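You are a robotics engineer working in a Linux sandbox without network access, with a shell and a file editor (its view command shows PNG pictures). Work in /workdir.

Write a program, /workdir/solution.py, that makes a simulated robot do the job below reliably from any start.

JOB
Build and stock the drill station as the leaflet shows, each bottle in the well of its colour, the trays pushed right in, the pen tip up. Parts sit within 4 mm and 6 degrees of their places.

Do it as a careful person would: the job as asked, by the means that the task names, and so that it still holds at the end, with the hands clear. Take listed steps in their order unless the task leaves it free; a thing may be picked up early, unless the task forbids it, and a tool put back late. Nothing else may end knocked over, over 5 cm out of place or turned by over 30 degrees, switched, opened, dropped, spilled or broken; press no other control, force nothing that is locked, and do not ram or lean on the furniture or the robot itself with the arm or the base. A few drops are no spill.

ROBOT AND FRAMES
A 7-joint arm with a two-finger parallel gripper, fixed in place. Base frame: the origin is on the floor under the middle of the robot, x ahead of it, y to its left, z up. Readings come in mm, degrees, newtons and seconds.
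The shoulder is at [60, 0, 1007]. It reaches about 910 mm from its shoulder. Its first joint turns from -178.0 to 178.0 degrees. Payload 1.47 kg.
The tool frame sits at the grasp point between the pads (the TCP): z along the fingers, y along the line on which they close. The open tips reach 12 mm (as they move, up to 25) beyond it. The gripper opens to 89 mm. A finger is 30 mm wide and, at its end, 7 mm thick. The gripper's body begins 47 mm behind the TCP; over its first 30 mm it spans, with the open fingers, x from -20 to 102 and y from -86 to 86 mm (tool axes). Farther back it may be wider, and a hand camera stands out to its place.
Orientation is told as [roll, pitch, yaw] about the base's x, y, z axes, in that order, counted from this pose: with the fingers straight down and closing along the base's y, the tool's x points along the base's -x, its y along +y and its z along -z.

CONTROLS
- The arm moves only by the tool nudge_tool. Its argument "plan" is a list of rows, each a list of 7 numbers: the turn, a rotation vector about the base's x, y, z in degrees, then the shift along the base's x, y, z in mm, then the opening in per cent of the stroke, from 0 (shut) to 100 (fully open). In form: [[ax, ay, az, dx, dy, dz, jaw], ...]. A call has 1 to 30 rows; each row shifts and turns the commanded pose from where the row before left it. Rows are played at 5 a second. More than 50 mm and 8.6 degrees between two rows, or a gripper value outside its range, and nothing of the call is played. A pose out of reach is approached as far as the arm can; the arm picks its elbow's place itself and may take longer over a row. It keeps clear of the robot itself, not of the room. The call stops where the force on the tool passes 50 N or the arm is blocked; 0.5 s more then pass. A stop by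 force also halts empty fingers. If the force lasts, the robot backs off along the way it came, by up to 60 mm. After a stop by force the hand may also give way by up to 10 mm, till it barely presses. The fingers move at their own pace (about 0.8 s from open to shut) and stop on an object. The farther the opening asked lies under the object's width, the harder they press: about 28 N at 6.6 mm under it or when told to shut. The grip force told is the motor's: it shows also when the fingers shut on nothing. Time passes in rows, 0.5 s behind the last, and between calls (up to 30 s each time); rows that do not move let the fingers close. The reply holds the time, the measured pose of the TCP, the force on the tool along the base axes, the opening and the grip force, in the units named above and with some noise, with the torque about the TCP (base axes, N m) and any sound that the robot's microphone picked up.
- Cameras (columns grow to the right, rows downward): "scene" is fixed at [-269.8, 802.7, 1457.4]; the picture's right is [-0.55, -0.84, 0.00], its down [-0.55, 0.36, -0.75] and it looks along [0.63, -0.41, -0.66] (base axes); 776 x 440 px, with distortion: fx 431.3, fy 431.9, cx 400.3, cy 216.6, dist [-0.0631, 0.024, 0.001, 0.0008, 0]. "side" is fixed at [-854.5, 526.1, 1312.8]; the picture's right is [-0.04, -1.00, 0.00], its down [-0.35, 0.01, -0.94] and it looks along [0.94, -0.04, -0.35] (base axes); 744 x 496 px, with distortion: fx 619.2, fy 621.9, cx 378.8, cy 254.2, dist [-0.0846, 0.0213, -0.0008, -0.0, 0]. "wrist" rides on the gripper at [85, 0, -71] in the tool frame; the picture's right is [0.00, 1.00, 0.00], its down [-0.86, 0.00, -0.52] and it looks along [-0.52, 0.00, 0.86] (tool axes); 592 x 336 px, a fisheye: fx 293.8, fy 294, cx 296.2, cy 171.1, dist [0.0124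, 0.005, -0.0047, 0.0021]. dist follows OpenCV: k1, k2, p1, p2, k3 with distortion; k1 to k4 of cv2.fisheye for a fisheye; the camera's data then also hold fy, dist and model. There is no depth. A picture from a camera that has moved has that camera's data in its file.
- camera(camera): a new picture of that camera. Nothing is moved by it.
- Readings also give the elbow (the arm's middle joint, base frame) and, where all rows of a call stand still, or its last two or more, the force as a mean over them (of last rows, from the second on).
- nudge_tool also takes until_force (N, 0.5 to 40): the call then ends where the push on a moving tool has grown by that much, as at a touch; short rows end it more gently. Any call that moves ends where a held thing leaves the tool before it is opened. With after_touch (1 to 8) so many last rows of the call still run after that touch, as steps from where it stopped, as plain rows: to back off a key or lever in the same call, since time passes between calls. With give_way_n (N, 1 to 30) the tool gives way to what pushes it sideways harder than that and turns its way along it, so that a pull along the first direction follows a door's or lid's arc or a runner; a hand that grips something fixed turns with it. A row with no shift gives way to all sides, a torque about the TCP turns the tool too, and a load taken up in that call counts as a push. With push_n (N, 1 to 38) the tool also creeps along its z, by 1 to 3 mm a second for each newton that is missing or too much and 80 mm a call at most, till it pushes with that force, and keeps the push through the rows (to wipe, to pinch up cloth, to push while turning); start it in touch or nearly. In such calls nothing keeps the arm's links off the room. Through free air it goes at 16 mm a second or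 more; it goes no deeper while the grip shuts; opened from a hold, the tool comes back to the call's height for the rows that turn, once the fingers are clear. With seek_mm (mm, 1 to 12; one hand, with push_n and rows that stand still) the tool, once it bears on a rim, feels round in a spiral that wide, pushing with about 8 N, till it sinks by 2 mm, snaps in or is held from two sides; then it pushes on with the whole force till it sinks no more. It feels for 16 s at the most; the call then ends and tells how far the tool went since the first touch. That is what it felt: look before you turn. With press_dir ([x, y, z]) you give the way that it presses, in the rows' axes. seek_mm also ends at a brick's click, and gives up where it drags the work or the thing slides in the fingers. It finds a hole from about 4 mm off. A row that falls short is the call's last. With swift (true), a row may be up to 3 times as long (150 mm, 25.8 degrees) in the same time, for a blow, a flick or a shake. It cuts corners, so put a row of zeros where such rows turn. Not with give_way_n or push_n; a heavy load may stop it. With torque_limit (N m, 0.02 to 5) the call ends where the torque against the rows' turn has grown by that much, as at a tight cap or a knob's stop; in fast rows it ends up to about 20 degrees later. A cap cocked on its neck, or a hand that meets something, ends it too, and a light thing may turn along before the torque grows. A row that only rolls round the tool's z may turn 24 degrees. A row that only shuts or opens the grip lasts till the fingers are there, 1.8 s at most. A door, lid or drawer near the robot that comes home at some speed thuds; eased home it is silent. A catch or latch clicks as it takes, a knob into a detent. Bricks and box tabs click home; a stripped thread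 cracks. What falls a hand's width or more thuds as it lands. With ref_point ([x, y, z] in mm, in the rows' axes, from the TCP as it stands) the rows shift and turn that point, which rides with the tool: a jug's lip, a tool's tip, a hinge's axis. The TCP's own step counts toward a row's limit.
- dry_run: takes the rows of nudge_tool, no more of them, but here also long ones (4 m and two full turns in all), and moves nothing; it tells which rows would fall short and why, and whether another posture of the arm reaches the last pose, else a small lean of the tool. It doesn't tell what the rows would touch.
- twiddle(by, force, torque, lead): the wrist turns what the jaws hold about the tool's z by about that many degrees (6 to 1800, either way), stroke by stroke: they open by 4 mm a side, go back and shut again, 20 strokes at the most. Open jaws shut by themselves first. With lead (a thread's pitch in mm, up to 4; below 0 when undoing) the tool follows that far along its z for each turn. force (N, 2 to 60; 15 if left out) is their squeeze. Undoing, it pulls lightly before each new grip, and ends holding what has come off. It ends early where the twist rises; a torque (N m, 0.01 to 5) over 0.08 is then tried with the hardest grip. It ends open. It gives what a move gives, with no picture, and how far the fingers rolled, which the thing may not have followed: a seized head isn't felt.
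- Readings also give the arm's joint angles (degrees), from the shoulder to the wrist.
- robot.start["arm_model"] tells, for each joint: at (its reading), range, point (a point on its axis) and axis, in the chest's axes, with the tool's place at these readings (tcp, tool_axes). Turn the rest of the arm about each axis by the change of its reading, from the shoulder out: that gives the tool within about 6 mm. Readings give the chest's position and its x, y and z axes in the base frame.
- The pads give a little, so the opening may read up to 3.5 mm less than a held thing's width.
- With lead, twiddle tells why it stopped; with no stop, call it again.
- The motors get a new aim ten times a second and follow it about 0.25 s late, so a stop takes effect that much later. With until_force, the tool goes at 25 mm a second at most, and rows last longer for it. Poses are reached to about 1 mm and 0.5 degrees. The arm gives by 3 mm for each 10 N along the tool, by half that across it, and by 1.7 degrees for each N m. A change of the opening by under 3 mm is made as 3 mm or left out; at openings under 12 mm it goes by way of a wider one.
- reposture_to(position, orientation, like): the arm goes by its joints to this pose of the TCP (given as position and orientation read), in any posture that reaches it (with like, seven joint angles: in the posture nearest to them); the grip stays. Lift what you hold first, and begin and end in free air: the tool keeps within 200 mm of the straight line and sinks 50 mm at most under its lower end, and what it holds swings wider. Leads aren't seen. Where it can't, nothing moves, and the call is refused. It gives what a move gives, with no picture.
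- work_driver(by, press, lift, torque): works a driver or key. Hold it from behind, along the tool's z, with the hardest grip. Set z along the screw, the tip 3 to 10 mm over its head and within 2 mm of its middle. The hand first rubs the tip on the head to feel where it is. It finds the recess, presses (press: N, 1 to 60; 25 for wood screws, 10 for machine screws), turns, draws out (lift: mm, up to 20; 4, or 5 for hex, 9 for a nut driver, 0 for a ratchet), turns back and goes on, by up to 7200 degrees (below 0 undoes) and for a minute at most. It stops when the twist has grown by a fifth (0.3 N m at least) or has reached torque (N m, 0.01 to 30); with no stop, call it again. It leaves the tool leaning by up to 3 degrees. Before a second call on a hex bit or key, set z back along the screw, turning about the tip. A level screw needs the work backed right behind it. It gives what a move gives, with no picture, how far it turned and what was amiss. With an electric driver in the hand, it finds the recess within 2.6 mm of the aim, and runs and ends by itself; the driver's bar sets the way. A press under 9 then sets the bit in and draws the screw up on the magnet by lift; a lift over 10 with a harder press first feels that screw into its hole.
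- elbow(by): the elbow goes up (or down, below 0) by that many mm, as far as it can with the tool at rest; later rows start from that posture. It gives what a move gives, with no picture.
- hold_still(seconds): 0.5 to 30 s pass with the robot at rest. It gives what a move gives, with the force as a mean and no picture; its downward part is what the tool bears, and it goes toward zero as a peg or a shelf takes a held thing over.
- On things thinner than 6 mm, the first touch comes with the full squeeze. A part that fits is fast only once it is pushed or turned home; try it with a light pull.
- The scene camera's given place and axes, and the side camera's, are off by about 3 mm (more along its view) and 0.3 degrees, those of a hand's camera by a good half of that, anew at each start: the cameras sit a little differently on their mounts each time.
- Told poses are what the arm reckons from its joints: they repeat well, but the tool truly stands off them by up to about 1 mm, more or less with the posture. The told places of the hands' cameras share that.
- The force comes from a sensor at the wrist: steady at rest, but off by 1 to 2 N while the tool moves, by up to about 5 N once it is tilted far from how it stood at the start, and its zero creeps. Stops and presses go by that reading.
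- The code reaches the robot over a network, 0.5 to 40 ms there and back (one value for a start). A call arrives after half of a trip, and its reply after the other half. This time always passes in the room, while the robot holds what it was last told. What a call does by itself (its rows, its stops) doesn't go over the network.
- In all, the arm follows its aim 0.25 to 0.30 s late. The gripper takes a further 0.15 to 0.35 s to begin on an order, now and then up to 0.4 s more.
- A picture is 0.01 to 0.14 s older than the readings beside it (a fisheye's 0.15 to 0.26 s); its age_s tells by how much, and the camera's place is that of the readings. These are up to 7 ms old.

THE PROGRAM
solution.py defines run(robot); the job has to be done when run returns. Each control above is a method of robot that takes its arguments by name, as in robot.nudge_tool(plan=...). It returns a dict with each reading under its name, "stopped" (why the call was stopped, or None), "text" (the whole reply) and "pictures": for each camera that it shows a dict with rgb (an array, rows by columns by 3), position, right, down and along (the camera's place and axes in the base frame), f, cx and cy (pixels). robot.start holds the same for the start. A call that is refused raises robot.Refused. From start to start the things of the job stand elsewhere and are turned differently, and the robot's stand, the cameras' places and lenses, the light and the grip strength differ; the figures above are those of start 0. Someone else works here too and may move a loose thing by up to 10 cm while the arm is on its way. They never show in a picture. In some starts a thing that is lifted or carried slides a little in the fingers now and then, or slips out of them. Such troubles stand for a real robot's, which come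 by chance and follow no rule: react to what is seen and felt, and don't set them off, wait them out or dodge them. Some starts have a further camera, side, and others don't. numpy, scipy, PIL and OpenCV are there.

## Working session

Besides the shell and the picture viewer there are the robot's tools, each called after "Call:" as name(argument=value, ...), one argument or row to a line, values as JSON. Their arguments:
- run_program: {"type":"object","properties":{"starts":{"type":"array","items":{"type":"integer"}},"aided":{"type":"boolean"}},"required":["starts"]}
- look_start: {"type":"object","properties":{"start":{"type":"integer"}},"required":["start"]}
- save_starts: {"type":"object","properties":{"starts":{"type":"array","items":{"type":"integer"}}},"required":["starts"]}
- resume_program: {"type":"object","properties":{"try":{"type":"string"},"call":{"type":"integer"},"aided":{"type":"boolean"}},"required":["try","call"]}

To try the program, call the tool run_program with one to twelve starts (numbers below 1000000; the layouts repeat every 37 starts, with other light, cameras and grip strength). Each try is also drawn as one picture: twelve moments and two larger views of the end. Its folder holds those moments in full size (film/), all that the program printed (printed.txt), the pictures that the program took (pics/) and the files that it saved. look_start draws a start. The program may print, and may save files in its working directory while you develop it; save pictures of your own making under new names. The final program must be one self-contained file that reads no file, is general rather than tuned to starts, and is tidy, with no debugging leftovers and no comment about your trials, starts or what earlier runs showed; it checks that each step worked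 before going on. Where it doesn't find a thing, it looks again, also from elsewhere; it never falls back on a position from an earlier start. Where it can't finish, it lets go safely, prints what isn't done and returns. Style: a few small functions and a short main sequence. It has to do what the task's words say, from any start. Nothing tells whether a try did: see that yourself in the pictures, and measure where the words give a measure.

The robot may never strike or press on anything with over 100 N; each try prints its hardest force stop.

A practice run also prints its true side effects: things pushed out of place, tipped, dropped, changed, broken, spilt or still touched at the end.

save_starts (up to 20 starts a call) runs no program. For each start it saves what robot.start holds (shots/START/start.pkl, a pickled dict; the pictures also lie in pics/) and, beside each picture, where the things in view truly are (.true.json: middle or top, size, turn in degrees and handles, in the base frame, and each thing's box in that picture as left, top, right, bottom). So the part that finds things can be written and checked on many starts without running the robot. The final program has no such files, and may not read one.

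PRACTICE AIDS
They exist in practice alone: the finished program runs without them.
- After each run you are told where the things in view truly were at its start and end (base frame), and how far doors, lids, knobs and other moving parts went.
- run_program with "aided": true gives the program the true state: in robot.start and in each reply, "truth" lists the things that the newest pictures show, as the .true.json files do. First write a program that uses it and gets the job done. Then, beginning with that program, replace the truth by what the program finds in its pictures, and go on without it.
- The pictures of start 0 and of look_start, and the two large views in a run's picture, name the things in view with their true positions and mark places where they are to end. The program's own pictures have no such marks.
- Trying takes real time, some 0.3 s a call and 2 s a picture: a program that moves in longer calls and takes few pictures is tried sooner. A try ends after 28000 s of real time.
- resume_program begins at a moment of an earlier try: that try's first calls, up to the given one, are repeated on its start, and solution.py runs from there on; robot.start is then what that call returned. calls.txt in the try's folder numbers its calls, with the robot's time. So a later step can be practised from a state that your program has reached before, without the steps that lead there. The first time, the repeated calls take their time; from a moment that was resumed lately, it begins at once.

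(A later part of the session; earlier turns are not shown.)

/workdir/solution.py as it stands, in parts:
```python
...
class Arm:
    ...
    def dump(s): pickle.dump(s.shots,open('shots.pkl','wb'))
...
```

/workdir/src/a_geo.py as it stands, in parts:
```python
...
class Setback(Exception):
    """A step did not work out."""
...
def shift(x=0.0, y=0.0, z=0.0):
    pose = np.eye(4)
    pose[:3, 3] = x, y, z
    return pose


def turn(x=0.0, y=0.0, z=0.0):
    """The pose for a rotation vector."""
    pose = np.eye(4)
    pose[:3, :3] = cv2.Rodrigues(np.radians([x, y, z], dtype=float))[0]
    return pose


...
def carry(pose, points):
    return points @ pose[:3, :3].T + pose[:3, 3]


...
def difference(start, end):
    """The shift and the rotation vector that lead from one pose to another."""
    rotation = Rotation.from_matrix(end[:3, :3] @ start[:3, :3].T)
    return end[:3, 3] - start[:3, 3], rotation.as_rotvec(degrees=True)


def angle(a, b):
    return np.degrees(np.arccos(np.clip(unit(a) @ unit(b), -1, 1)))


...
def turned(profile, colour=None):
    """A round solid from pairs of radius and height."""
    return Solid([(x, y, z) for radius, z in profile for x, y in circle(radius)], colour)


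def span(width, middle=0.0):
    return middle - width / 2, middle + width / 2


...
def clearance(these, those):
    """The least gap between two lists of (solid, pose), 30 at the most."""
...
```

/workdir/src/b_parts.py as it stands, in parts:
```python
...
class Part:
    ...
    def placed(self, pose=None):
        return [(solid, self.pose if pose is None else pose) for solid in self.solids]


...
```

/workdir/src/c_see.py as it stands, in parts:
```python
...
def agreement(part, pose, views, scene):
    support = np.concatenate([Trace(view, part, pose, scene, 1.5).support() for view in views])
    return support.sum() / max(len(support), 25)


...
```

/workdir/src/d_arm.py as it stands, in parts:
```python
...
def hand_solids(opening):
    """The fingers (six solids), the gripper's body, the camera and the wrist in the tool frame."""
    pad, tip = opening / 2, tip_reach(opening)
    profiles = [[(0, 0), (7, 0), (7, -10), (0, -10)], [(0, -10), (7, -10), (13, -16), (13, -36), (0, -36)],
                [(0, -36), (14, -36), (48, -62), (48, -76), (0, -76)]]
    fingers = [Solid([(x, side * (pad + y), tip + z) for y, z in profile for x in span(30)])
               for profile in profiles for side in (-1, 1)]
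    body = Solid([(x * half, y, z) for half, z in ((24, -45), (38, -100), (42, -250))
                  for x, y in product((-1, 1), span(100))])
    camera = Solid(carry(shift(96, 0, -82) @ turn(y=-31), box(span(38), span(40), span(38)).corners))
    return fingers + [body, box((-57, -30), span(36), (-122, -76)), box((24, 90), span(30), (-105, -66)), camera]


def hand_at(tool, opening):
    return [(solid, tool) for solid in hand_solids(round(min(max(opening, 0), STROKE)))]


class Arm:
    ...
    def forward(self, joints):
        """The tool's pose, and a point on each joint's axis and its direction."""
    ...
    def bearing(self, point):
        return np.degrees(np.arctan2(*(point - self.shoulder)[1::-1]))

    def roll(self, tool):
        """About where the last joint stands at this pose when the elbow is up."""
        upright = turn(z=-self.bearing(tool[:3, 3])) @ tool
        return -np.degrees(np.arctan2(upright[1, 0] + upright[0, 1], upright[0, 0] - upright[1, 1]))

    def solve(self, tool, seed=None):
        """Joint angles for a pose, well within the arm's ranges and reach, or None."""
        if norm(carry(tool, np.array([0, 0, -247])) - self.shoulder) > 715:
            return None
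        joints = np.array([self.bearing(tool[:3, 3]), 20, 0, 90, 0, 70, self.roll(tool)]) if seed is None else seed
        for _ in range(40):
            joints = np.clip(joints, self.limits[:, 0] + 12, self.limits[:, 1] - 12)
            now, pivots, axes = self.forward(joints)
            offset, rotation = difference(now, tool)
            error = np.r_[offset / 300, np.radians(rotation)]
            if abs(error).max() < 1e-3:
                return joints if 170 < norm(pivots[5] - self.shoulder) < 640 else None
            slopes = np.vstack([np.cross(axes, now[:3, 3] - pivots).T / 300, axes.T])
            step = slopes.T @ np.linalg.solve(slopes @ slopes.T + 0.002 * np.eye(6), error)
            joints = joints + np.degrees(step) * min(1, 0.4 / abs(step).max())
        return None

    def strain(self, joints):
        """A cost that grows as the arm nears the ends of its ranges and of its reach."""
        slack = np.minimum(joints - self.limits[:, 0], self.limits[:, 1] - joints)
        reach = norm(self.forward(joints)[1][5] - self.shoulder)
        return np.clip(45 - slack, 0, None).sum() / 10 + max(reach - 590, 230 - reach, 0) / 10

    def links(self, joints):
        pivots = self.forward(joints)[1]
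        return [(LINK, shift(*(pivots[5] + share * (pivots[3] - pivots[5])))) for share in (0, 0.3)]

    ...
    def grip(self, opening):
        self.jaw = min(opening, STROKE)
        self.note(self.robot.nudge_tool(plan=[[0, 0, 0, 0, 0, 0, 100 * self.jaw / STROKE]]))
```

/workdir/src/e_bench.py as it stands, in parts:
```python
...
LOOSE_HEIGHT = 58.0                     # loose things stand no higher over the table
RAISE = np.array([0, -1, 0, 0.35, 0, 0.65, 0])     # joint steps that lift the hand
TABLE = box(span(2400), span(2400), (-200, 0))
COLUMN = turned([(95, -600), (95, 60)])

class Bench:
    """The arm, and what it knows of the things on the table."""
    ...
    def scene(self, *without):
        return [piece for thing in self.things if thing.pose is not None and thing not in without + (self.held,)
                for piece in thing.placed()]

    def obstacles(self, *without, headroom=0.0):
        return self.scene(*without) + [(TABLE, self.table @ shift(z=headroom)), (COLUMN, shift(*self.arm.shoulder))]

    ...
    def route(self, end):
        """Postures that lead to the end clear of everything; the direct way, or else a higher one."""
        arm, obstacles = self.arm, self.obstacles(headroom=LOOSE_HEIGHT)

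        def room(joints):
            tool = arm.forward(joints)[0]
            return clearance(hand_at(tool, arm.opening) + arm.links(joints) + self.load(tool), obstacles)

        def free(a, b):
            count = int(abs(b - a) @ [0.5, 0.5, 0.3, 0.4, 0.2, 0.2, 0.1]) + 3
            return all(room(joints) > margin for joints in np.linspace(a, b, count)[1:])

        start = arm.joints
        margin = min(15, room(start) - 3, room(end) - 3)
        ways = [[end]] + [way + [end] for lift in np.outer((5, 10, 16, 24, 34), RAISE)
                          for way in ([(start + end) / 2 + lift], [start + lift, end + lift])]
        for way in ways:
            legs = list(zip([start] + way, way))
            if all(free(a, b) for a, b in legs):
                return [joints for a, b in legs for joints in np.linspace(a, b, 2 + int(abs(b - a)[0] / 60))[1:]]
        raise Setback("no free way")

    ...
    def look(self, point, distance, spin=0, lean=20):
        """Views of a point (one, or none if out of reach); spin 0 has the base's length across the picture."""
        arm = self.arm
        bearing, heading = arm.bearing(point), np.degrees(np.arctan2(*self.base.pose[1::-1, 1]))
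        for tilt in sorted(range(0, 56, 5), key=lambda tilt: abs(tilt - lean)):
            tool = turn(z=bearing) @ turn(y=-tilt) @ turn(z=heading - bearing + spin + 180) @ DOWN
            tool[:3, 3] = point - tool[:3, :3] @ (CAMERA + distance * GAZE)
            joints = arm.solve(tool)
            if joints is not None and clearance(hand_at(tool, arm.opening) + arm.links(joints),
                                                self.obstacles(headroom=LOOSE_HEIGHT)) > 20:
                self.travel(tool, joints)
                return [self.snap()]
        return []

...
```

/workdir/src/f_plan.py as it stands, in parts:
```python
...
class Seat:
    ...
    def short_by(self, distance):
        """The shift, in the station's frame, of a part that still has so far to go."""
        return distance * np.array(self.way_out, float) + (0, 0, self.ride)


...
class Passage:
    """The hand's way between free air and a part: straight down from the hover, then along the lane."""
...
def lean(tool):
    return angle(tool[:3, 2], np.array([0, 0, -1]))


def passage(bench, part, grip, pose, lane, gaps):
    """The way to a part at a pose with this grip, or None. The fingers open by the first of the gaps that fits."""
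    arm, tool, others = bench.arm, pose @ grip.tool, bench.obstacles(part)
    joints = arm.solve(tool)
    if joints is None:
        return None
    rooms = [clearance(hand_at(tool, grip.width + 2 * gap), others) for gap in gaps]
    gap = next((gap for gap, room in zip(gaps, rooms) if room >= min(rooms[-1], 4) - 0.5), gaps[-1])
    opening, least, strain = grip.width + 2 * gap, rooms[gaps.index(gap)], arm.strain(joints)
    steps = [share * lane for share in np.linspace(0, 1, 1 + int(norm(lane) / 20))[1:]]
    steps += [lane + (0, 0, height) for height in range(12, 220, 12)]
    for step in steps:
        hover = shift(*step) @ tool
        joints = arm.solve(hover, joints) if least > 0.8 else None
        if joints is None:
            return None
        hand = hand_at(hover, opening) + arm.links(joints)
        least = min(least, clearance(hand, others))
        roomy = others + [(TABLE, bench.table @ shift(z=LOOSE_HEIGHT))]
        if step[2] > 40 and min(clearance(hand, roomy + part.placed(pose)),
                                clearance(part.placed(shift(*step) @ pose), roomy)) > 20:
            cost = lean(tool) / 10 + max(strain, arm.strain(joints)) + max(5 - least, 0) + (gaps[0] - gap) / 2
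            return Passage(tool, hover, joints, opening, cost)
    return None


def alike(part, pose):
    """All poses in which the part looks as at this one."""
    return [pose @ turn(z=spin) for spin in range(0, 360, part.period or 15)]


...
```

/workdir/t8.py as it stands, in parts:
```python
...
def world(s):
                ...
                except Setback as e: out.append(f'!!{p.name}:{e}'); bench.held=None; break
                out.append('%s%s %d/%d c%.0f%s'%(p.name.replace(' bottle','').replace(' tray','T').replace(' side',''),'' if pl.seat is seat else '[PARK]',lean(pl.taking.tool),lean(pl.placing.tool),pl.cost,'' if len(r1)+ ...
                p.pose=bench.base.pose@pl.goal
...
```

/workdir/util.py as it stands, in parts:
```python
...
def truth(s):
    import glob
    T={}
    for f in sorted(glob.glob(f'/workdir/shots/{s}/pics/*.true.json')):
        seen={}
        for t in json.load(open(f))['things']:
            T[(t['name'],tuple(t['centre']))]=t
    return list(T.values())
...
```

```bash
cd /workdir && cat > t9.py <<'E'
from t8 import *
D=[]
for s in range(37):
    b=[t for t in truth(s) if t['name']=='station base'][0]; B=shift(*b['centre'][:2],762)@turn(z=b['yaw']); sh=carry(inv(B),np.array([60,0,1007.]))
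    D.append((round(np.hypot(sh[0],sh[1]+178)),s,int(sh[0]),int(sh[1])))
print(sorted(D))
s=sorted(D)[0][1]; bench,steps=world(s); a=bench.arm; p,seat=steps[12]
for gi in (0,1,2,3):
  g=p.grips[gi]
  for d in (106,0):
    T=bench.base.pose@shift(*seat.short_by(d))@seat.pose@g.tool
    print('grip',gi,'lean',round(lean(T)),'roll',round(a.roll(T)),'d',d)
    for j5 in (0,60,-60,110,-110,160,-160):
        seed=np.array([a.bearing(T[:3,3]),0,0,130,j5,50*np.cos(np.radians(j5)),(a.roll(T)-j5+180)%360-180])
        q=a.solve(T,seed)
        if q is not None: print('   ',j5,q.round(),round(a.strain(q),1),(a.forward(q)[1][3]).round())
E
python t9.py
```

```text
[(217, 26, -11, -394), (236, 16, -35, -411), (248, 34, -41, -422), (254, 9, 89, -416), (263, 2, -55, -435), (267, 1, -5, -445), (269, 6, 9, -447), (304, 28, -64, -475), (308, 19, -83, -474), (309, 33, -68, -479), (315, 18, -18, -492), (327, 8, 37, -502), (329, 21, -40, -504), (333, 27, 122, -487), (336, 20, 86, -502), (337, 17, 29, -513), (340, 24, 65, -511), (345, 5, 149, -488), (349, 10, 169, -482), (352, 7, 133, -503), (353, 13, 137, -502), (356, 4, -1, -534), (369, 29, 128, -524), (375, 31, -12, -552), (382, 15, 46, -557), (384, 12, -11, -561), (386, 25, -68, -557), (393, 35, 91, -560), (399, 30, -41, -574), (424, 32, -56, -598), (425, 0, 0, -602), (427, 11, 37, -603), (430, 14, -15, -607), (433, 23, 87, -602), (434, 36, 5, -612), (435, 3, 54, -609), (439, 22, 86, -608)]
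grip 0 lean 0 roll -3 d 106
grip 0 lean 0 roll -2 d 0
    0 [ -0.  -9.  -0. 158.   0.  30.  -2.] 2.2 [  68.   -0. 1305.]
    60 [-10.  -9.  10. 158.   3.  30.  -4.] 2.2 [  68.    8. 1305.]
    -60 [ 10.  -9. -10. 158.  -3.  30.   0.] 2.2 [  68.   -8. 1305.]
    110 [ -30.   19.   36.  128.  162.  -38. -163.] 6.5 [ 192.  -41. 1271.]
    -110 [  29.   19.  -35.  127. -163.  -38.  160.] 6.3 [ 192.   38. 1271.]
    160 [ -30.   19.   36.  128.  162.  -38. -163.] 6.5 [ 192.  -41. 1271.]
    -160 [  29.   19.  -35.  127. -163.  -38.  160.] 6.3 [ 192.   38. 1271.]
grip 1 lean 0 roll 177 d 106
grip 1 lean 0 roll 178 d 0
grip 2 lean 15 roll -3 d 106
    110 [  24.  -19.  -17.  164.  160.  -20. -157.] 9.2 [  25.  -32. 1301.]
    -110 [ -24.  -18.   11.  164. -159.  -20.  146.] 8.1 [  27.   25. 1302.]
    160 [  21.  -18.  -15.  164.  163.  -20. -161.] 9.7 [  25.  -28. 1301.]
    -160 [ -19.  -17.    8.  164. -163.  -20.  152.] 8.8 [  27.   19. 1302.]
grip 2 lean 15 roll -2 d 0
grip 3 lean 15 roll 177 d 106
    110 [ 24. -19. -17. 164. 160. -20.  23.] 6.6 [  25.  -32. 1301.]
    -110 [ -24.  -18.   11.  164. -159.  -20.  -34.] 6.5 [  27.   25. 1302.]
    160 [ 21. -18. -15. 164. 163. -20.  19.] 6.6 [  25.  -28. 1301.]
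    -160 [ -19.  -17.    8.  164. -163.  -20.  -28.] 6.6 [  27.   19. 1302.]
grip 3 lean 15 roll 178 d 0
```

```bash
cd /workdir && python - <<'E'
s=open('src/d_arm.py').read()
a=s.index("    def solve"); b=s.index("    def strain")
s=s[:a]+'''    def postures(self, tool):
        """First guesses for solve: the elbow up with the wrist straight, or flipped over either way."""
        return [np.array([self.bearing(tool[:3, 3]), 15, 0, 110, flip, 55 if flip == 0 else -30,
                          (self.roll(tool) - flip + 180) % 360 - 180]) for flip in (0, 140, -140)]

    def solve(self, tool, joints):
        """Joint angles for a pose near the given ones, well within the arm's ranges and reach, or None."""
        if norm(carry(tool, np.array([0, 0, -247])) - self.shoulder) > 715:
            return None
        ease = np.array([1, 1, 1, 1, 1 if abs(joints[4]) < 100 else 0.05, 1, 1])
        for _ in range(30):
            joints = np.clip(joints, self.limits[:, 0] + 12, self.limits[:, 1] - 12)
            now, pivots, axes = self.forward(joints)
            offset, rotation = difference(now, tool)
            error = np.r_[offset / 300, np.radians(rotation)]
            if abs(error).max() < 1e-3:
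                return joints if norm(pivots[5] - self.shoulder) < 640 and pivots[3, 2] > self.shoulder[2] else None
            slopes = np.vstack([np.cross(axes, now[:3, 3] - pivots).T / 300, axes.T]) * ease
            step = ease * (slopes.T @ np.linalg.solve(slopes @ slopes.T + 0.001 * np.eye(6), error))
            joints = joints + np.degrees(step) * min(1, 0.4 / abs(step).max())
        return None

'''+s[b:]
s=s.replace("max(reach - 590, 230 - reach, 0) / 10","max(reach - 590, 0) / 10 + abs(joints[4]) / 100")
s=s.replace("((24, -45), (38, -100), (42, -250))","((25, -44), (40, -100), (43, -250))").replace("box(span(38), span(40), span(38))","box(span(44), span(46), span(44))").replace("box((24, 90), span(30), (-105, -66))","box((24, 90), span(36), (-105, -60))").replace("box((-57, -30), span(36), (-122, -76))","box((-60, -30), span(40), (-125, -73))")
open('src/d_arm.py','w').write(s)
s=open('src/e_bench.py').read()
s=s.replace("joints = arm.solve(tool)\n","joints = arm.solve(tool, arm.postures(tool)[0])\n").replace("turned([(95, -600), (95, 60)])","turned([(70, -600), (70, 60)])")
s=s.replace("2 + int(abs(b - a)[0] / 60)","2 + int(abs(b - a)[[0, 4, 5]].max() / 75)")
open('src/e_bench.py','w').write(s)
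s=open('src/f_plan.py').read()
a=s.index("def passage"); b=s.index("def alike")
s=s[:a]+'''def passage(bench, part, grip, pose, lane, gaps):
    """The way to a part at a pose with this grip, or None. The fingers stand off by the wider of two gaps if they can."""
    arm, tool, others = bench.arm, pose @ grip.tool, bench.obstacles(part)
    postures = [joints for joints in (arm.solve(tool, guess) for guess in arm.postures(tool)) if joints is not None]
    if not postures:
        return None
    wide, narrow = (clearance(hand_at(tool, grip.width + 2 * gap), others) for gap in gaps)
    gap, least = (gaps[0], wide) if wide > min(narrow, 4) - 0.5 else (gaps[1], narrow)
    opening, roomy = grip.width + 2 * gap, others + [(TABLE, bench.table @ shift(z=LOOSE_HEIGHT))]
    steps = [share * lane for share in np.linspace(0, 1, 1 + int(norm(lane) / 20))[1:]]
    steps += [lane + (0, 0, height) for height in range(12, 220, 12)]
    strains = [arm.strain(joints) for joints in postures]
    for step in steps:
        hover = shift(*step) @ tool
        going = [(arm.solve(hover, joints), strain) for joints, strain in zip(postures, strains) if least > 0.8]
        going = sorted(((max(strain, arm.strain(joints)), joints) for joints, strain in going if joints is not None),
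                       key=lambda entry: entry[0])
        if not going:
            return None
        strains, postures = zip(*going)
        hand = hand_at(hover, opening) + arm.links(postures[0])
        least = min(least, clearance(hand, others))
        if step[2] > 40 and min(clearance(hand, roomy + part.placed(pose)),
                                clearance(part.placed(shift(*step) @ pose), roomy)) > 22:
            cost = lean(tool) / 10 + strains[0] + max(5 - least, 0) + (gaps[0] - gap) / 2
            return Passage(tool, hover, postures[0], opening, cost)
    return None


'''+s[b:]
open('src/f_plan.py','w').write(s)
s=open('t8.py').read()
s=s.replace("pl.cost,''","pl.cost,('F' if abs(pl.taking.joints[4])>100 else '')+('f' if abs(pl.placing.joints[4])>100 else '')+('H' if 'tray' in p.name and pl.grip.tool[1,0]<0 else ''),''").replace("c%.0f%s'","c%.0f%s%s'")
open('t8.py','w').write(s)
E
export OMP_NUM_THREADS=1; timeout 550 python t8.py 0 1 26 9 28 & timeout 550 python t8.py 2 12 16 34 18; wait
```

```text
2 20s red 0/0 c0 v21 | orange 0/0 c0 v23 | yellow 0/0 c0 | green 0/0 c0 v23 | teal 0/0 c1 | blue 0/0 c3 v23 | purple 0/0 c0 v22 | left 0/0 c0 | right 0/0 c1 | back 0/0 c0 | roof 0/0 c0 v12 | blueT 15/15 c10fH v13 | !!pink tray:no free way | !!yellow tray:no free way | !!teal tray:no free way | pen 0/0 c1 v21
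0 37s red 0/0 c1 | orange 0/0 c0 v22 | yellow 30/30 c6 | green 0/0 c0 v22 | teal 0/0 c0 | blue[PARK] 15/0 c8 v33 | blue 45/45 c13 v24 | purple 0/0 c0 v22 | left 10/10 c2 | right 10/10 c6 v12 | back 20/20 c11 v13 | roof 0/0 c0 v12 | blueT 25/25 c9 v22 | pinkT 15/15 c7 v12 | yellowT 15/15 c8 | tealT 15/15 c9 v13 | pen 15/15 c5
1 38s red 0/0 c0 | orange 0/0 c0 v22 | yellow 15/15 c3 | green 0/0 c0 | teal 0/0 c0 | blue[PARK] 0/0 c2 v32 | !!blue bottle:no free way | purple 0/0 c2 v12 | left 0/0 c0 | right 0/0 c2 | back 0/0 c0 | roof 0/0 c0 v12 | !!blue tray:no free way | !!pink tray:no free way | !!yellow tray:no free way | !!teal tray:no free way | pen 0/0 c2 v21
12 79s red[PARK] 0/0 c0 | red 35/55 c11 | orange[PARK] 0/0 c5 v32 | orange 35/55 c11 v12 | yellow 15/15 c6 v21 | green 0/0 c0 v23 | teal 0/0 c0 | blue[PARK] 15/0 c5 v33 | blue 35/55 c13f v15 | purple 0/0 c0 v42 | left 0/0 c0 | right 10/10 c4 v12 | back 10/10 c5 v12 | roof 0/0 c1 v12 | blueT 25/25 c10 v21 | pinkT 15/15 c9 v12 | yellowT 15/15 c8 | tealT 15/15 c12F v44 | pen 15/15 c4
26 48s red 0/0 c0 v21 | orange 0/0 c1 v22 | yellow 0/0 c1 | green 0/0 c1 | teal 0/0 c1 | !!blue bottle:no free way | purple 0/0 c1 v13 | left 0/0 c1 | right 0/0 c3 | back 0/0 c0 | roof 0/0 c1 v12 | !!blue tray:no grip leads from where the blue tray is to its place | !!pink tray:no free way | !!yellow tray:no free way | !!teal tray:no free way | pen 0/0 c0 v21
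9 16s red 0/0 c0 | orange 0/0 c0 v23 | yellow 0/0 c4 | green 0/0 c3 | teal 0/0 c0 | blue 0/0 c3 v33 | purple 0/0 c1 v23 | left 0/0 c0 | right 0/0 c3 | back 0/0 c0 | roof 0/0 c2 v12 | !!blue tray:no free way | !!pink tray:no free way | !!yellow tray:no free way | !!teal tray:no free way | pen 0/0 c0 v21
16 51s red 35/55 c16f v25 | !!orange bottle:no free way | yellow[PARK] 0/0 c5f v44 | !!yellow bottle:no free way | !!green bottle:no free way | !!teal bottle:no free way | blue 0/0 c4 v33 | purple 0/0 c1 v22 | left 0/0 c0 | right 0/0 c2 | back 0/0 c0 | roof 0/0 c0 v12 | !!blue tray:no grip leads from where the blue tray is to its place | !!pink tray:no free way | yellowT 25/25 c13f v12 | tealT 15/15 c14fH v24 | pen 0/0 c0 v51
28 49s red 35/55 c16 | orange[PARK] 0/0 c2 v21 | orange 45/45 c13 v22 | yellow 0/0 c0 | green 0/0 c0 v22 | teal 0/0 c0 | blue 0/0 c2 v23 | purple 0/0 c0 v22 | left 0/0 c0 | right 0/0 c2 | back 0/0 c1 | roof 0/0 c0 v12 | !!blue tray:no free way | !!pink tray:no free way | yellowT[PARK] 0/0 c1H v13 | !!yellow tray:no free way | !!teal tray:no free way | pen 0/0 c4 v21
34 39s red 0/0 c0 | orange 0/0 c0 v22 | yellow 0/0 c0 | green 0/0 c0 v22 | !!teal bottle:no free way | blue 0/0 c4 v43 | purple 0/0 c1 v22 | left 0/0 c0 | right 0/0 c2 | back 0/0 c0 | roof 0/0 c2 v12 | !!blue tray:no free way | !!pink tray:no free way | !!yellow tray:no free way | !!teal tray:no free way | pen 0/0 c0 v31
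18 15s red 0/0 c0 | orange 0/0 c0 v22 | yellow 15/15 c3 | green 0/0 c0 v12 | teal 0/0 c0 | blue 0/0 c2 v23 | purple 0/0 c0 v22 | left 0/0 c0 | right 0/0 c3 | back 0/0 c0 | roof 0/0 c1 v12 | !!blue tray:no free way | !!pink tray:no free way | !!yellow tray:no free way | !!teal tray:no free way | pen 0/0 c1 v21
```

```bash
cd /workdir && python - <<'E'
s=open('src/e_bench.py').read()
s=s.replace("RAISE = np.array([0, -1, 0, 0.35, 0, 0.65, 0])     # joint steps that lift the hand\n","")
s=s.replace('''        start = arm.joints
''','''        def raised(joints, share):
            return joints + share * np.array([0, -15 - joints[1], 0, 105 - joints[3], 0, 0, 0])

        start = arm.joints
''')
s=s.replace('''[way + [end] for lift in np.outer((5, 10, 16, 24, 34), RAISE)
                          for way in ([(start + end) / 2 + lift], [start + lift, end + lift])]''','''[way + [end] for share in (0.15, 0.3, 0.5, 0.75, 1)
                          for way in ([raised((start + end) / 2, share)], [raised(start, share), raised(end, share)])]''')
open('src/e_bench.py','w').write(s)
s=open('src/f_plan.py').read()
s=s.replace("others + [(TABLE, bench.table @ shift(z=LOOSE_HEIGHT))]","bench.scene(part) + [(TABLE, bench.table @ shift(z=LOOSE_HEIGHT))]")
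open('src/f_plan.py','w').write(s)
s=open('t8.py').read()
s=s.replace("out.append('%s%s %d/%d","if pl.cost>5 or pl.seat is not seat or len(r1)>3 or len(r2)>3: out.append('%s%s %d/%d")
open('t8.py','w').write(s)
E
export OMP_NUM_THREADS=1; timeout 550 python t8.py  1 26 9 28 6 19 33 & timeout 550 python t8.py 2 16 34 18 8 21 27; wait
```

```text
2 20s blueT 15/15 c10fH v14 | pinkT 15/15 c13FfH v24 | yellowT 15/15 c12fH v55 | !!teal tray:no free way
1 40s blue[PARK] 0/0 c2 v32 | blue 35/55 c15f v15 | purple 0/0 c2 v43 | blueT 15/15 c12fH v25 | pinkT 15/15 c12fH v55 | yellowT 15/15 c11f v54 | tealT 15/15 c14fH v45
16 43s red 35/55 c16f v25 | orange 35/55 c15f v55 | yellow[PARK] 0/0 c5f v22 | yellow 45/45 c13 v51 | blueT 15/15 c12fH v12 | pinkT 15/15 c14fH v55 | yellowT 15/15 c12fH v55 | tealT 15/15 c13fH v55
26 52s blue[PARK] 0/0 c3f v34 | blue 35/55 c16f v45 | purple 0/0 c1 v43 | !!blue tray:no grip leads from where the blue tray is to its place | pinkT 15/15 c16f v15 | yellowT 15/15 c13f v55 | tealT 15/15 c17Ff v24
34 37s teal 35/55 c16f v25 | blue 0/0 c4 v43 | blueT 15/15 c13fH v15 | pinkT 15/15 c13fH v55 | yellowT 15/15 c11fH v55 | tealT 15/15 c16f v45 | pen 0/0 c0 v41
9 16s blueT 15/15 c11fH v14 | pinkT 15/15 c11fH v24 | yellowT 15/15 c11fH v44 | tealT 15/15 c12fH v44 | pen 0/0 c0 v51
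18 14s blueT 15/15 c10fH v25 | pinkT 15/15 c9fH v55 | yellowT 15/15 c10fH v55 | tealT 15/15 c13FfH v24
8 15s yellow 15/15 c5 | blueT 15/15 c10fH v25 | pinkT 15/15 c9fH v55 | yellowT 15/15 c9f v44 | tealT 15/15 c11f v44
28 45s red 35/55 c16 | orange[PARK] 0/0 c2 v21 | orange 45/45 c13 v22 | blueT 15/15 c12fH v25 | pinkT 15/15 c11fH v55 | yellowT[PARK] 0/0 c1H v23 | yellowT 15/15 c9fH v14 | tealT 15/15 c11fH v44
21 39s yellow[PARK] 15/0 c9 | yellow 35/55 c12 v14 | blueT 15/15 c10fH v25 | pinkT 15/15 c10fH v55 | yellowT 15/15 c9 v51 | tealT 15/15 c13FfH v42
6 39s orange[PARK] 0/0 c2 v31 | orange 45/45 c13 v22 | blueT 15/15 c11fH v24 | pinkT 15/15 c12fH v44 | yellowT 15/15 c11fH v44 | tealT 15/15 c14FfH v46 | pen 0/0 c0 v41
27 34s red[PARK] 0/0 c4 | red 35/55 c11 v12 | blueT 15/15 c10fH v24 | pinkT 15/15 c9fH v35 | yellowT 15/15 c9f v33 | tealT 15/15 c12fH v45
19 15s blueT 15/15 c12fH v25 | pinkT 15/15 c11fH v55 | yellowT 15/15 c10f v54 | tealT 15/15 c14FfH v63
33 14s blueT 15/15 c11fH v25 | pinkT 15/15 c11fH v55 | yellowT 15/15 c10fH v55 | tealT 15/15 c10fH v55
```

```bash
cd /workdir && cat > src/z_debug.py <<'E'


# ================= development hooks
import pickle, sys, traceback
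_L = open("log.txt", "w"); _S = []; _B = [None]; _T = [0.0]
def log(*a):
    _L.write("%6.1f " % _T[0] + " ".join(str(x) for x in a) + "\n"); _L.flush()
def r1(v, n=1): return np.round(np.asarray(v, float), n).tolist()
def loc(P):
    b = _B[0].base.pose
    return r1((inv(b) @ P)[:3, 3]) if b is not None else r1(P[:3, 3])
_note = Arm.note
def note(self, reply):
    _T[0] = reply["time_s"]; self.reply = reply
    t = reply["text"]
    for line in t.split("\n"):
        if any(k in line.lower() for k in ("sound", "heard", "thud", "click", "seek", "short", "left the")): log("   TEXT", line[:250])
    return _note(self, reply)
Arm.note = note
def _wrap_move(name):
    f = getattr(Arm, name)
    def g(self, *a, **k):
        before = self.tool
        r = f(self, *a, **k)
        tool = a[0] if name == "glide" else (a[1] if len(a) > 1 else None)
        e = difference(tool, self.tool) if tool is not None else ([], [])
        log("  ", name, loc(self.tool), "err", r1(e[0]), r1(e[1]), "F", r1(self.force), "w", self.opening,
            "J" + str(r1(self.joints, 0)) + (" dJ %.0f" % abs(self.joints - a[0]).max()) if name == "swing" else "J%d,%d" % (self.joints[4], self.joints[6]), k or "", r or "")
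        return r
    setattr(Arm, name, g)
_wrap_move("glide"); _wrap_move("swing")
_grip = Arm.grip
def grip(self, o):
    _grip(self, o); log("   grip", round(o, 1), "->", self.opening, self.reply["grasp_force"], "F", r1(self.force))
Arm.grip = grip
_init = Bench.__init__
def init(self, robot):
    _init(self, robot); _B[0] = self
Bench.__init__ = init
_snap = Bench.snap
def snap(self):
    v = _snap(self); v.n = len(_S)
    _S.append(dict(tool=self.arm.tool, opening=self.arm.opening, mount=self.mount, balance=self.balance, held=self.held and self.held.name, hold=self.hold,
                   poses={t.name: t.pose for t in self.things}, cam={k: x for k, x in v.lens.items() if k != "rgb"}, fits=[], why=sys._getframe(1).f_code.co_name))
    pickle.dump(_S, open("states.pkl", "wb"))
    return v
Bench.snap = snap
_fit = fit
def fit(part, guess, views, *a, **k):
    pose, score = _fit(part, guess, views, *a, **k)
    who = sys._getframe(1).f_code.co_name
    if who not in ("search", "<listcomp>", "<genexpr>", "<lambda>") and hasattr(views[0], "n"):
        b = _B[0].base.pose; d = difference(inv(b) @ guess @ shift(*part.middle), inv(b) @ pose @ shift(*part.middle))
        log(" fit", who, part.name, "pic", views[-1].n, "score %.2f" % score, "d", r1(d[0]), r1(d[1]))
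        _S[views[-1].n]["fits"].append((part.name, guess, pose, score))
    return pose, score
_search = Bench.search
def search(self, part, views, *a, **k):
    r = _search(self, part, views, *a, **k)
    log(" search", part.name, len(views), r and (loc(part.pose), "yaw %.0f tilt %.1f score %.2f" % (np.degrees(np.arctan2(*(inv(self.base.pose) @ part.pose)[1::-1, 1])) - 90,
        angle(part.pose[:3, 2], np.array([0, 0, 1.])), agreement(part, part.pose, views, self.scene(part)))))
    return r
Bench.search = search
_plan_move = plan_move
def plan_move(bench, part, seat):
    p = _plan_move(bench, part, seat)
    log("PLAN", part.name, "" if p.seat is seat else "PARK", "lean %.0f/%.0f cost %.1f w %.1f" % (lean(p.taking.tool), lean(p.placing.tool), p.cost, p.grip.width), r1(p.taking.joints, 0), r1(p.placing.joints, 0))
    return p
_sb = Setback.__init__
def sb(self, *a):
    _sb(self, *a); log("SETBACK", *a)
Setback.__init__ = sb
_run = run
def run(robot):
    try:
        _run(robot)
    except Exception:
        log(traceback.format_exc()); print(traceback.format_exc()[-600:])
    b = _B[0]
    for t in b.things:
        if t.pose is not None: log("END", t.name, loc(t.pose))
    log("BASE", r1(b.base.pose[:3, 3]))
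    pickle.dump(_S, open("states.pkl", "wb"))
E
cat > build.py <<'E'
import glob,sys
fs=sorted(glob.glob('/workdir/src/[a-y]_*.py'))+(['/workdir/src/z_debug.py'] if 'dev' in sys.argv else [])+[a for a in sys.argv[1:] if a.endswith('.py')]
s=''.join(open(f).read() for f in fs).rstrip()+'\n'
open('/workdir/solution.py','w').write(s); compile(s,'s','exec'); print(len(s.splitlines()),'lines')
E
python build.py dev
```

```text
1199 lines
```

Call:
run_program(
  starts=[0,1],
  aided=true,
)

```text
start 0: the program ran to its end; ended at 646 s after 364 calls; force stops 0; side effects: none; picture: runs/007_start0/film.png
truly, at the start (base frame, mm): station base middle [447.0, 462.0, 751.0], turned -40.0 degrees; railed tower side middle [642.0, 334.0, 806.0], turned -45.0 degrees; railed tower side middle [684.0, 291.0, 806.0], turned -45.0 degrees; tower back middle [732.0, 244.0, 801.0], turned -45.0 degrees; tower roof middle [503.0, 152.0, 756.0], turned -132.0 degrees; blue tower tray middle [301.0, 622.0, 752.0], turned -51.0 degrees; pink tower tray middle [125.0, 593.0, 752.0], turned -51.0 degrees; yellow tower tray middle [308.0, 731.0, 752.0], turned -50.0 degrees; teal tower tray middle [180.0, 524.0, 752.0], turned -51.0 degrees; red drill bottle middle [92.0, 666.0, 771.0], turned 132.0 degrees; orange drill bottle middle [652.0, 91.0, 771.0], turned -45.0 degrees; yellow drill bottle middle [213.0, 766.0, 771.0], turned -51.0 degrees; green drill bottle middle [608.0, 134.0, 771.0], turned -45.0 degrees; teal drill bottle middle [49.0, 635.0, 771.0], turned -51.0 degrees; blue drill bottle middle [783.0, 134.0, 754.0], turned 52.0 degrees; purple drill bottle middle [654.0, 180.0, 771.0], turned -45.0 degrees
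truly, at the end (base frame, mm): station base middle [447.0, 463.0, 751.0], turned -39.0 degrees; railed tower side middle [642.0, 334.0, 806.0], turned -45.0 degrees; railed tower side middle [684.0, 291.0, 806.0], turned -45.0 degrees; tower back middle [732.0, 244.0, 801.0], turned -45.0 degrees; tower roof middle [503.0, 152.0, 756.0], turned -132.0 degrees; blue tower tray middle [301.0, 622.0, 752.0], turned -51.0 degrees; pink tower tray middle [125.0, 593.0, 752.0], turned -51.0 degrees; yellow tower tray middle [308.0, 731.0, 752.0], turned -50.0 degrees; teal tower tray middle [180.0, 524.0, 752.0], turned -51.0 degrees; red drill bottle middle [355.0, 542.0, 771.0], turned 24.0 degrees; orange drill bottle middle [390.0, 513.0, 771.0], turned -89.0 degrees; yellow drill bottle middle [507.0, 416.0, 771.0], turned -97.0 degrees; green drill bottle middle [541.0, 388.0, 771.0], turned -89.0 degrees; teal drill bottle middle [327.0, 507.0, 771.0], turned -156.0 degrees; blue drill bottle middle [783.0, 134.0, 754.0], turned 52.0 degrees; purple drill bottle middle [654.0, 180.0, 771.0], turned -45.0 degrees
the teal bottle is not where it was
the blue bottle is not where it was
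the blue bottle is not where it was
the blue bottle is not where it was
the blue bottle is not where it was
the blue bottle is not where it was
the blue bottle is not where it was
not done: blue bottle

start 1: the program ran to its end; ended at 565 s after 355 calls; force stops 0; side effects: none; picture: runs/007_start1/film.png
truly, at the start (base frame, mm): station base middle [505.0, -13.0, 751.0], turned -91.0 degrees; railed tower side middle [590.0, -218.0, 806.0], turned -90.0 degrees; railed tower side middle [590.0, -278.0, 806.0], turned -90.0 degrees; tower back middle [590.0, -345.0, 801.0], turned -90.0 degrees; tower roof middle [455.0, -243.0, 756.0], turned -90.0 degrees; blue tower tray middle [602.0, 204.0, 752.0], turned -91.0 degrees; pink tower tray middle [449.0, 295.0, 752.0], turned -91.0 degrees; yellow tower tray middle [604.0, 292.0, 752.0], turned -91.0 degrees; teal tower tray middle [447.0, 207.0, 752.0], turned -91.0 degrees; red drill bottle middle [501.0, 408.0, 771.0], turned 168.0 degrees; orange drill bottle middle [417.0, -352.0, 771.0], turned 81.0 degrees; yellow drill bottle middle [642.0, 410.0, 771.0], turned 26.0 degrees; green drill bottle middle [375.0, -304.0, 771.0], turned 87.0 degrees; teal drill bottle middle [422.0, 404.0, 771.0], turned 138.0 degrees; blue drill bottle middle [496.0, -455.0, 754.0], turned -173.0 degrees; purple drill bottle middle [515.0, -330.0, 771.0], turned -70.0 degrees
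truly, at the end (base frame, mm): station base middle [505.0, -13.0, 751.0], turned -91.0 degrees; railed tower side middle [590.0, -218.0, 806.0], turned -90.0 degrees; railed tower side middle [590.0, -278.0, 806.0], turned -90.0 degrees; tower back middle [590.0, -345.0, 801.0], turned -90.0 degrees; tower roof middle [455.0, -243.0, 756.0], turned -90.0 degrees; blue tower tray middle [602.0, 204.0, 752.0], turned -91.0 degrees; pink tower tray middle [449.0, 295.0, 752.0], turned -91.0 degrees; yellow tower tray middle [604.0, 292.0, 752.0], turned -91.0 degrees; teal tower tray middle [447.0, 207.0, 752.0], turned -91.0 degrees; red drill bottle middle [508.0, 107.0, 771.0], turned -162.0 degrees; orange drill bottle middle [507.0, 63.0, 771.0], turned -160.0 degrees; yellow drill bottle middle [505.0, -89.0, 771.0], turned -124.0 degrees; green drill bottle middle [506.0, -134.0, 771.0], turned -123.0 degrees; teal drill bottle middle [463.0, 108.0, 771.0], turned 78.0 degrees; blue drill bottle middle [462.0, 63.0, 771.0], turned 32.0 degrees; purple drill bottle middle [515.0, -330.0, 771.0], turned -70.0 degrees
the teal bottle is not where it was
the blue bottle is not where it was
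the purple bottle is not where it was
the purple bottle is not where it was
the purple bottle is not where it was
the purple bottle is not where it was
the purple bottle is not where it was
the purple bottle is not where it was
not done: purple bottle
```

```bash
cd /workdir
sed -n '1,200p' runs/007_start0/log.txt | grep -v "swing" | cut -c1-170 | sed -n '1,75p'
```

```text
   0.0  search base 3 ([-0.0, 0.0, 0.0], 'yaw 0 tilt 0.0 score 0.75')
  16.4  fit find_base base pic 0 score 0.99 d [-0.6, 1.3, 1.3] [0.0, -0.0, 0.0]
  16.4  search leaflet 6 ([79.9, 165.7, -19.8], 'yaw -6 tilt 0.0 score 0.65')
  30.3  search left side 9 ([229.0, 25.1, 0.5], 'yaw -5 tilt 0.0 score 0.65')
  30.3  search right side 9 ([288.8, 19.3, 0.3], 'yaw -5 tilt 0.0 score 0.74')
  30.3  search back 9 ([229.7, 45.0, 0.9], 'yaw 84 tilt 0.0 score 0.62')
  30.3  search roof 9 ([240.8, -203.9, -16.1], 'yaw 87 tilt 0.0 score 0.88')
  30.3  search blue tray 9 ([-201.4, 88.6, -15.6], 'yaw -12 tilt 0.0 score 0.73')
  30.3  search pink tray 9 ([-319.0, -45.6, -17.0], 'yaw -12 tilt 0.0 score 0.77')
  30.3  search yellow tray 9 ([-267.3, 177.5, -16.4], 'yaw -10 tilt 0.0 score 0.78')
  30.3  search teal tray 9 ([-232.7, -63.2, -16.4], 'yaw -12 tilt 0.0 score 0.73')
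  30.3  search pen 9 False
  30.3  search red bottle 9 ([-403.8, -69.1, -17.2], 'yaw 2 tilt 0.0 score 0.66')
  30.3  search orange bottle 9 ([394.6, -156.3, -15.5], 'yaw -0 tilt 0.0 score 0.67')
  30.3  search yellow bottle 9 ([-374.0, 85.1, -16.9], 'yaw 1 tilt 0.0 score 0.67')
  30.3  search green bottle 9 ([333.2, -150.5, -15.9], 'yaw -1 tilt 0.0 score 0.59')
  30.3  search teal bottle 9 ([-416.6, -120.5, -17.3], 'yaw 1 tilt 0.0 score 0.61')
  30.3  search blue bottle 9 ([442.5, -40.6, -8.0], 'yaw 2 tilt 90.0 score 0.54')
  30.3  search purple bottle 9 ([339.3, -86.0, -15.8], 'yaw 2 tilt 0.0 score 0.66')
  30.3  search pink bottle 9 ([-333.6, 8.5, -16.3], 'yaw 1 tilt 0.0 score 0.56')
  30.3  search wax pot 9 ([243.4, -109.9, -15.0], 'yaw -2 tilt 0.0 score 0.81')
  30.3  search rack 9 False
  72.0  search pen 13 ([418.1, 6.9, 0.6], 'yaw -3 tilt 0.0 score 0.54')
  72.0  search rack 13 False
  72.0 PLAN red bottle  lean 0/0 cost 1.4 w 28.6 [87.0, 44.0, -0.0, 66.0, 0.0, 70.0, 34.0] [61.0, 32.0, 0.0, 85.0, 0.0, 62.0, 116.0]
  79.7    grip 44.6 -> 44.1 0.2 F [-0.2, -0.3, -0.2]
  82.0  fit take red bottle pic 13 score 0.52 d [-0.2, -0.2, 0.1] [0.0, -0.0, -0.1]
  83.3    glide [-403.0, -68.0, 127.8] err [1.6, 0.5, 0.3] [0.1, -0.1, 0.1] F [-0.1, -0.1, -0.5] w 44.1 J0,34  
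  84.1    glide [-404.6, -70.2, 127.4] err [-1.0, -0.2, -0.1] [0.1, -0.1, 0.1] F [-0.3, -0.3, -0.4] w 44.1 J0,34  
  84.9    glide [-403.5, -68.8, 126.9] err [0.7, 0.2, -0.6] [-0.4, 0.3, 0.1] F [0.0, 0.0, -0.1] w 44.1 J0,34  
  85.7    glide [-403.7, -70.0, 127.2] err [-0.2, -0.7, -0.3] [0.0, 0.0, 0.1] F [-0.3, 0.4, -0.5] w 44.1 J0,34  
  86.5    glide [-404.1, -68.7, 128.0] err [0.3, 0.6, 0.5] [0.0, 0.0, 0.1] F [-0.1, -0.1, -0.2] w 44.1 J0,34  
  89.9    glide [-404.3, -68.9, 76.2] err [-0.0, 0.6, 0.6] [0.0, 0.0, 0.1] F [0.0, 0.0, 0.0] w 44.1 J-1,35 {'until_force': 5} 
  89.9  fit take red bottle pic 14 score 0.55 d [-0.1, -0.6, 0.1] [0.0, -0.0, -0.1]
  91.3    glide [-404.2, -69.8, 76.6] err [-0.1, 0.2, 0.4] [0.1, 0.0, -0.3] F [0.1, -0.2, 0.0] w 44.1 J-1,35  
  93.7    glide [-404.0, -70.1, 43.1] err [-0.1, -0.1, -0.6] [0.0, 0.0, -0.3] F [-0.2, -0.3, -0.1] w 44.1 J-1,35 {'until_force': 5} 
  94.5    glide [-403.6, -70.0, 43.3] err [0.3, -0.3, -0.4] [-0.2, -0.4, 0.2] F [-0.3, -0.1, 0.0] w 44.1 J-1,35  
  95.3    glide [-404.6, -70.2, 44.0] err [-0.6, 0.2, 0.3] [0.1, 0.1, 0.2] F [-0.2, -0.1, -0.3] w 44.1 J-1,35  
  96.1    glide [-404.0, -69.3, 44.3] err [0.4, 0.5, 0.6] [0.1, 0.1, -0.3] F [-0.4, 0.1, -0.2] w 44.1 J-1,35  
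  96.9    glide [-403.7, -70.2, 43.0] err [0.1, -0.4, -0.7] [0.0, 0.0, 0.2] F [-0.3, -0.1, -0.1] w 44.1 J-1,35  
  97.7    glide [-403.8, -70.3, 44.0] err [-0.1, -0.4, 0.3] [0.0, 0.0, 0.2] F [-0.2, -0.1, -0.1] w 44.1 J-1,35  
  99.7    grip 0 -> 28.5 27.8 F [-0.3, 0.0, 0.2]
 101.2    glide [-404.5, -70.1, 64.2] err [-0.4, 0.6, 0.0] [-0.1, -0.1, -0.0] F [0.1, 0.1, -0.2] w 28.5 J-1,35  
 102.6    glide [-403.6, -69.7, 128.4] err [0.4, -0.1, 0.7] [-0.1, 0.1, -0.3] F [-0.2, 0.1, -0.4] w 28.5 J-1,35  
 105.0  fit regauge red bottle pic 15 score 0.46 d [-0.3, -0.1, 0.2] [-0.2, -0.9, -0.0]
 105.0  fit track_base base pic 15 score 0.99 d [-0.4, 0.0, 0.0] [-0.0, -0.0, 0.1]
 108.8    glide [-120.4, 1.8, 69.1] err [-0.0, -0.3, 0.1] [-0.4, -0.2, 0.1] F [-0.1, -0.1, -0.4] w 28.5 J0,115 {'until_force': 6} 
 109.6    glide [-120.6, 2.1, 69.5] err [-0.0, 0.1, 0.5] [0.4, -0.0, -0.4] F [-0.2, 0.1, -0.4] w 28.5 J1,115  
 110.4    glide [-120.7, 2.0, 67.9] err [-0.1, -0.0, -1.1] [-0.1, 0.3, 0.1] F [-0.2, 0.0, -0.2] w 28.5 J1,114  
 111.2    glide [-120.9, 2.2, 69.2] err [-0.2, 0.3, 0.2] [-0.1, 0.3, 0.1] F [-0.2, -0.1, -0.1] w 28.5 J1,114  
 111.2  fit regauge red bottle pic 16 score 0.47 d [1.2, -0.2, 0.7] [-0.5, -1.7, 0.0]
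 111.2  fit track_base base pic 16 score 0.97 d [-0.6, -0.0, -0.0] [-0.0, -0.0, 0.0]
 112.6    glide [-120.2, 2.2, 64.3] err [0.5, -0.2, 1.1] [-0.0, -0.5, -0.4] F [-0.1, -0.2, -0.3] w 28.5 J2,114  
 113.4    glide [-120.9, 1.8, 62.7] err [-0.3, -0.1, -0.5] [0.3, -0.1, 0.1] F [-0.1, 0.0, 0.0] w 28.5 J2,113  
 114.2    glide [-120.9, 2.0, 62.8] err [-0.1, 0.1, -0.4] [-0.1, 0.1, 0.2] F [-0.1, 0.0, -0.3] w 28.5 J2,113  
 115.0    glide [-120.8, 1.8, 62.7] err [-0.2, -0.1, -0.5] [-0.2, 0.2, 0.2] F [-0.1, -0.1, -0.3] w 28.5 J2,113  
 115.8    glide [-121.0, 1.9, 63.6] err [-0.3, 0.1, 0.4] [0.3, -0.1, -0.4] F [-0.2, 0.0, -0.1] w 28.5 J2,114  
 118.3    glide [-119.7, 2.2, 58.7] err [0.9, -0.5, 5.5] [-0.3, 0.2, 0.2] F [-0.1, -0.5, 0.3] w 28.5 J2,113 {'until_force': 4} stopped in row 10: the force on the tool ch
 119.1    glide [-121.1, 1.6, 62.4] err [-1.1, 0.4, -0.8] [0.1, -0.1, 0.1] F [-0.1, 0.1, -0.2] w 28.5 J2,113  
 119.9    glide [-119.8, 3.1, 63.7] err [0.8, 0.7, 0.5] [0.2, -0.1, -0.4] F [-0.2, 0.0, -0.4] w 28.5 J2,113  
 120.7    glide [-120.0, 1.7, 63.7] err [-0.2, -0.2, 0.5] [-0.3, 0.2, 0.2] F [-0.3, 0.0, -0.3] w 28.5 J2,113  
 121.5    glide [-120.0, 1.8, 62.8] err [-0.2, -0.1, -0.4] [0.2, -0.1, 0.1] F [-0.2, -0.2, 0.3] w 28.5 J2,113  
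 122.3    glide [-120.0, 2.0, 63.0] err [0.0, 0.0, -0.2] [-0.3, 0.2, -0.4] F [-0.1, -0.4, -0.1] w 28.5 J2,113  
 124.9    glide [-119.5, 1.8, 53.6] err [0.2, -0.4, 0.4] [0.2, -0.1, 0.1] F [-0.2, -0.3, -0.5] w 28.5 J2,113 {'until_force': 4} 
 128.2    glide [-119.6, 2.1, 44.8] err [0.3, -0.2, 3.6] [0.2, -0.1, 0.1] F [0.2, -0.3, 0.8] w 28.5 J2,113 {'until_force': 6} stopped in row 13: the force on the tool cha
 129.2    grip 38.6 -> 38.0 0.1 F [0.1, -0.1, 0.2]
 130.7    glide [-119.5, 2.0, 69.2] err [0.0, -0.0, -0.5] [0.1, -0.1, -0.0] F [0.0, -0.2, -0.1] w 38.0 J2,113  
 131.8    glide [-119.7, 2.2, 127.9] err [0.0, 0.3, -0.3] [-0.2, 0.1, 0.0] F [-0.5, 0.3, -0.3] w 38.0 J2,113  
 131.8  fit sits red bottle pic 17 score 0.88 d [-0.0, 0.5, -0.0] [-0.2, -0.0, 0.0]
 131.8 PLAN orange bottle  lean 0/0 cost 0.0 w 28.6 [9.0, 29.0, 0.0, 91.0, 0.0, 61.0, 34.0] [57.0, 31.0, 0.0, 88.0, 0.0, 62.0, 127.0]
 134.3    grip 44.6 -> 44.1 0.0 F [-0.1, 0.0, -0.3]
 138.3  fit take orange bottle pic 18 score 0.53 d [-0.5, -0.4, -0.0] [-0.0, -0.0, 0.2]
 140.5    glide [395.3, -158.0, 129.1] err [-0.2, -0.9, -0.2] [0.0, -0.4, -0.1] F [0.0, -0.2, 0.0] w 44.1 J0,33  
 141.3    glide [395.4, -156.7, 129.3] err [0.7, -0.0, 0.0] [-0.1, 0.2, -0.1] F [-0.2, 0.0, -0.4] w 44.1 J0,33  
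 144.7    glide [395.1, -156.7, 77.3] err [0.5, 0.2, 0.2] [-0.1, 0.3, 0.4] F [0.2, -0.1, -0.4] w 44.1 J0,32 {'until_force': 5} 
```

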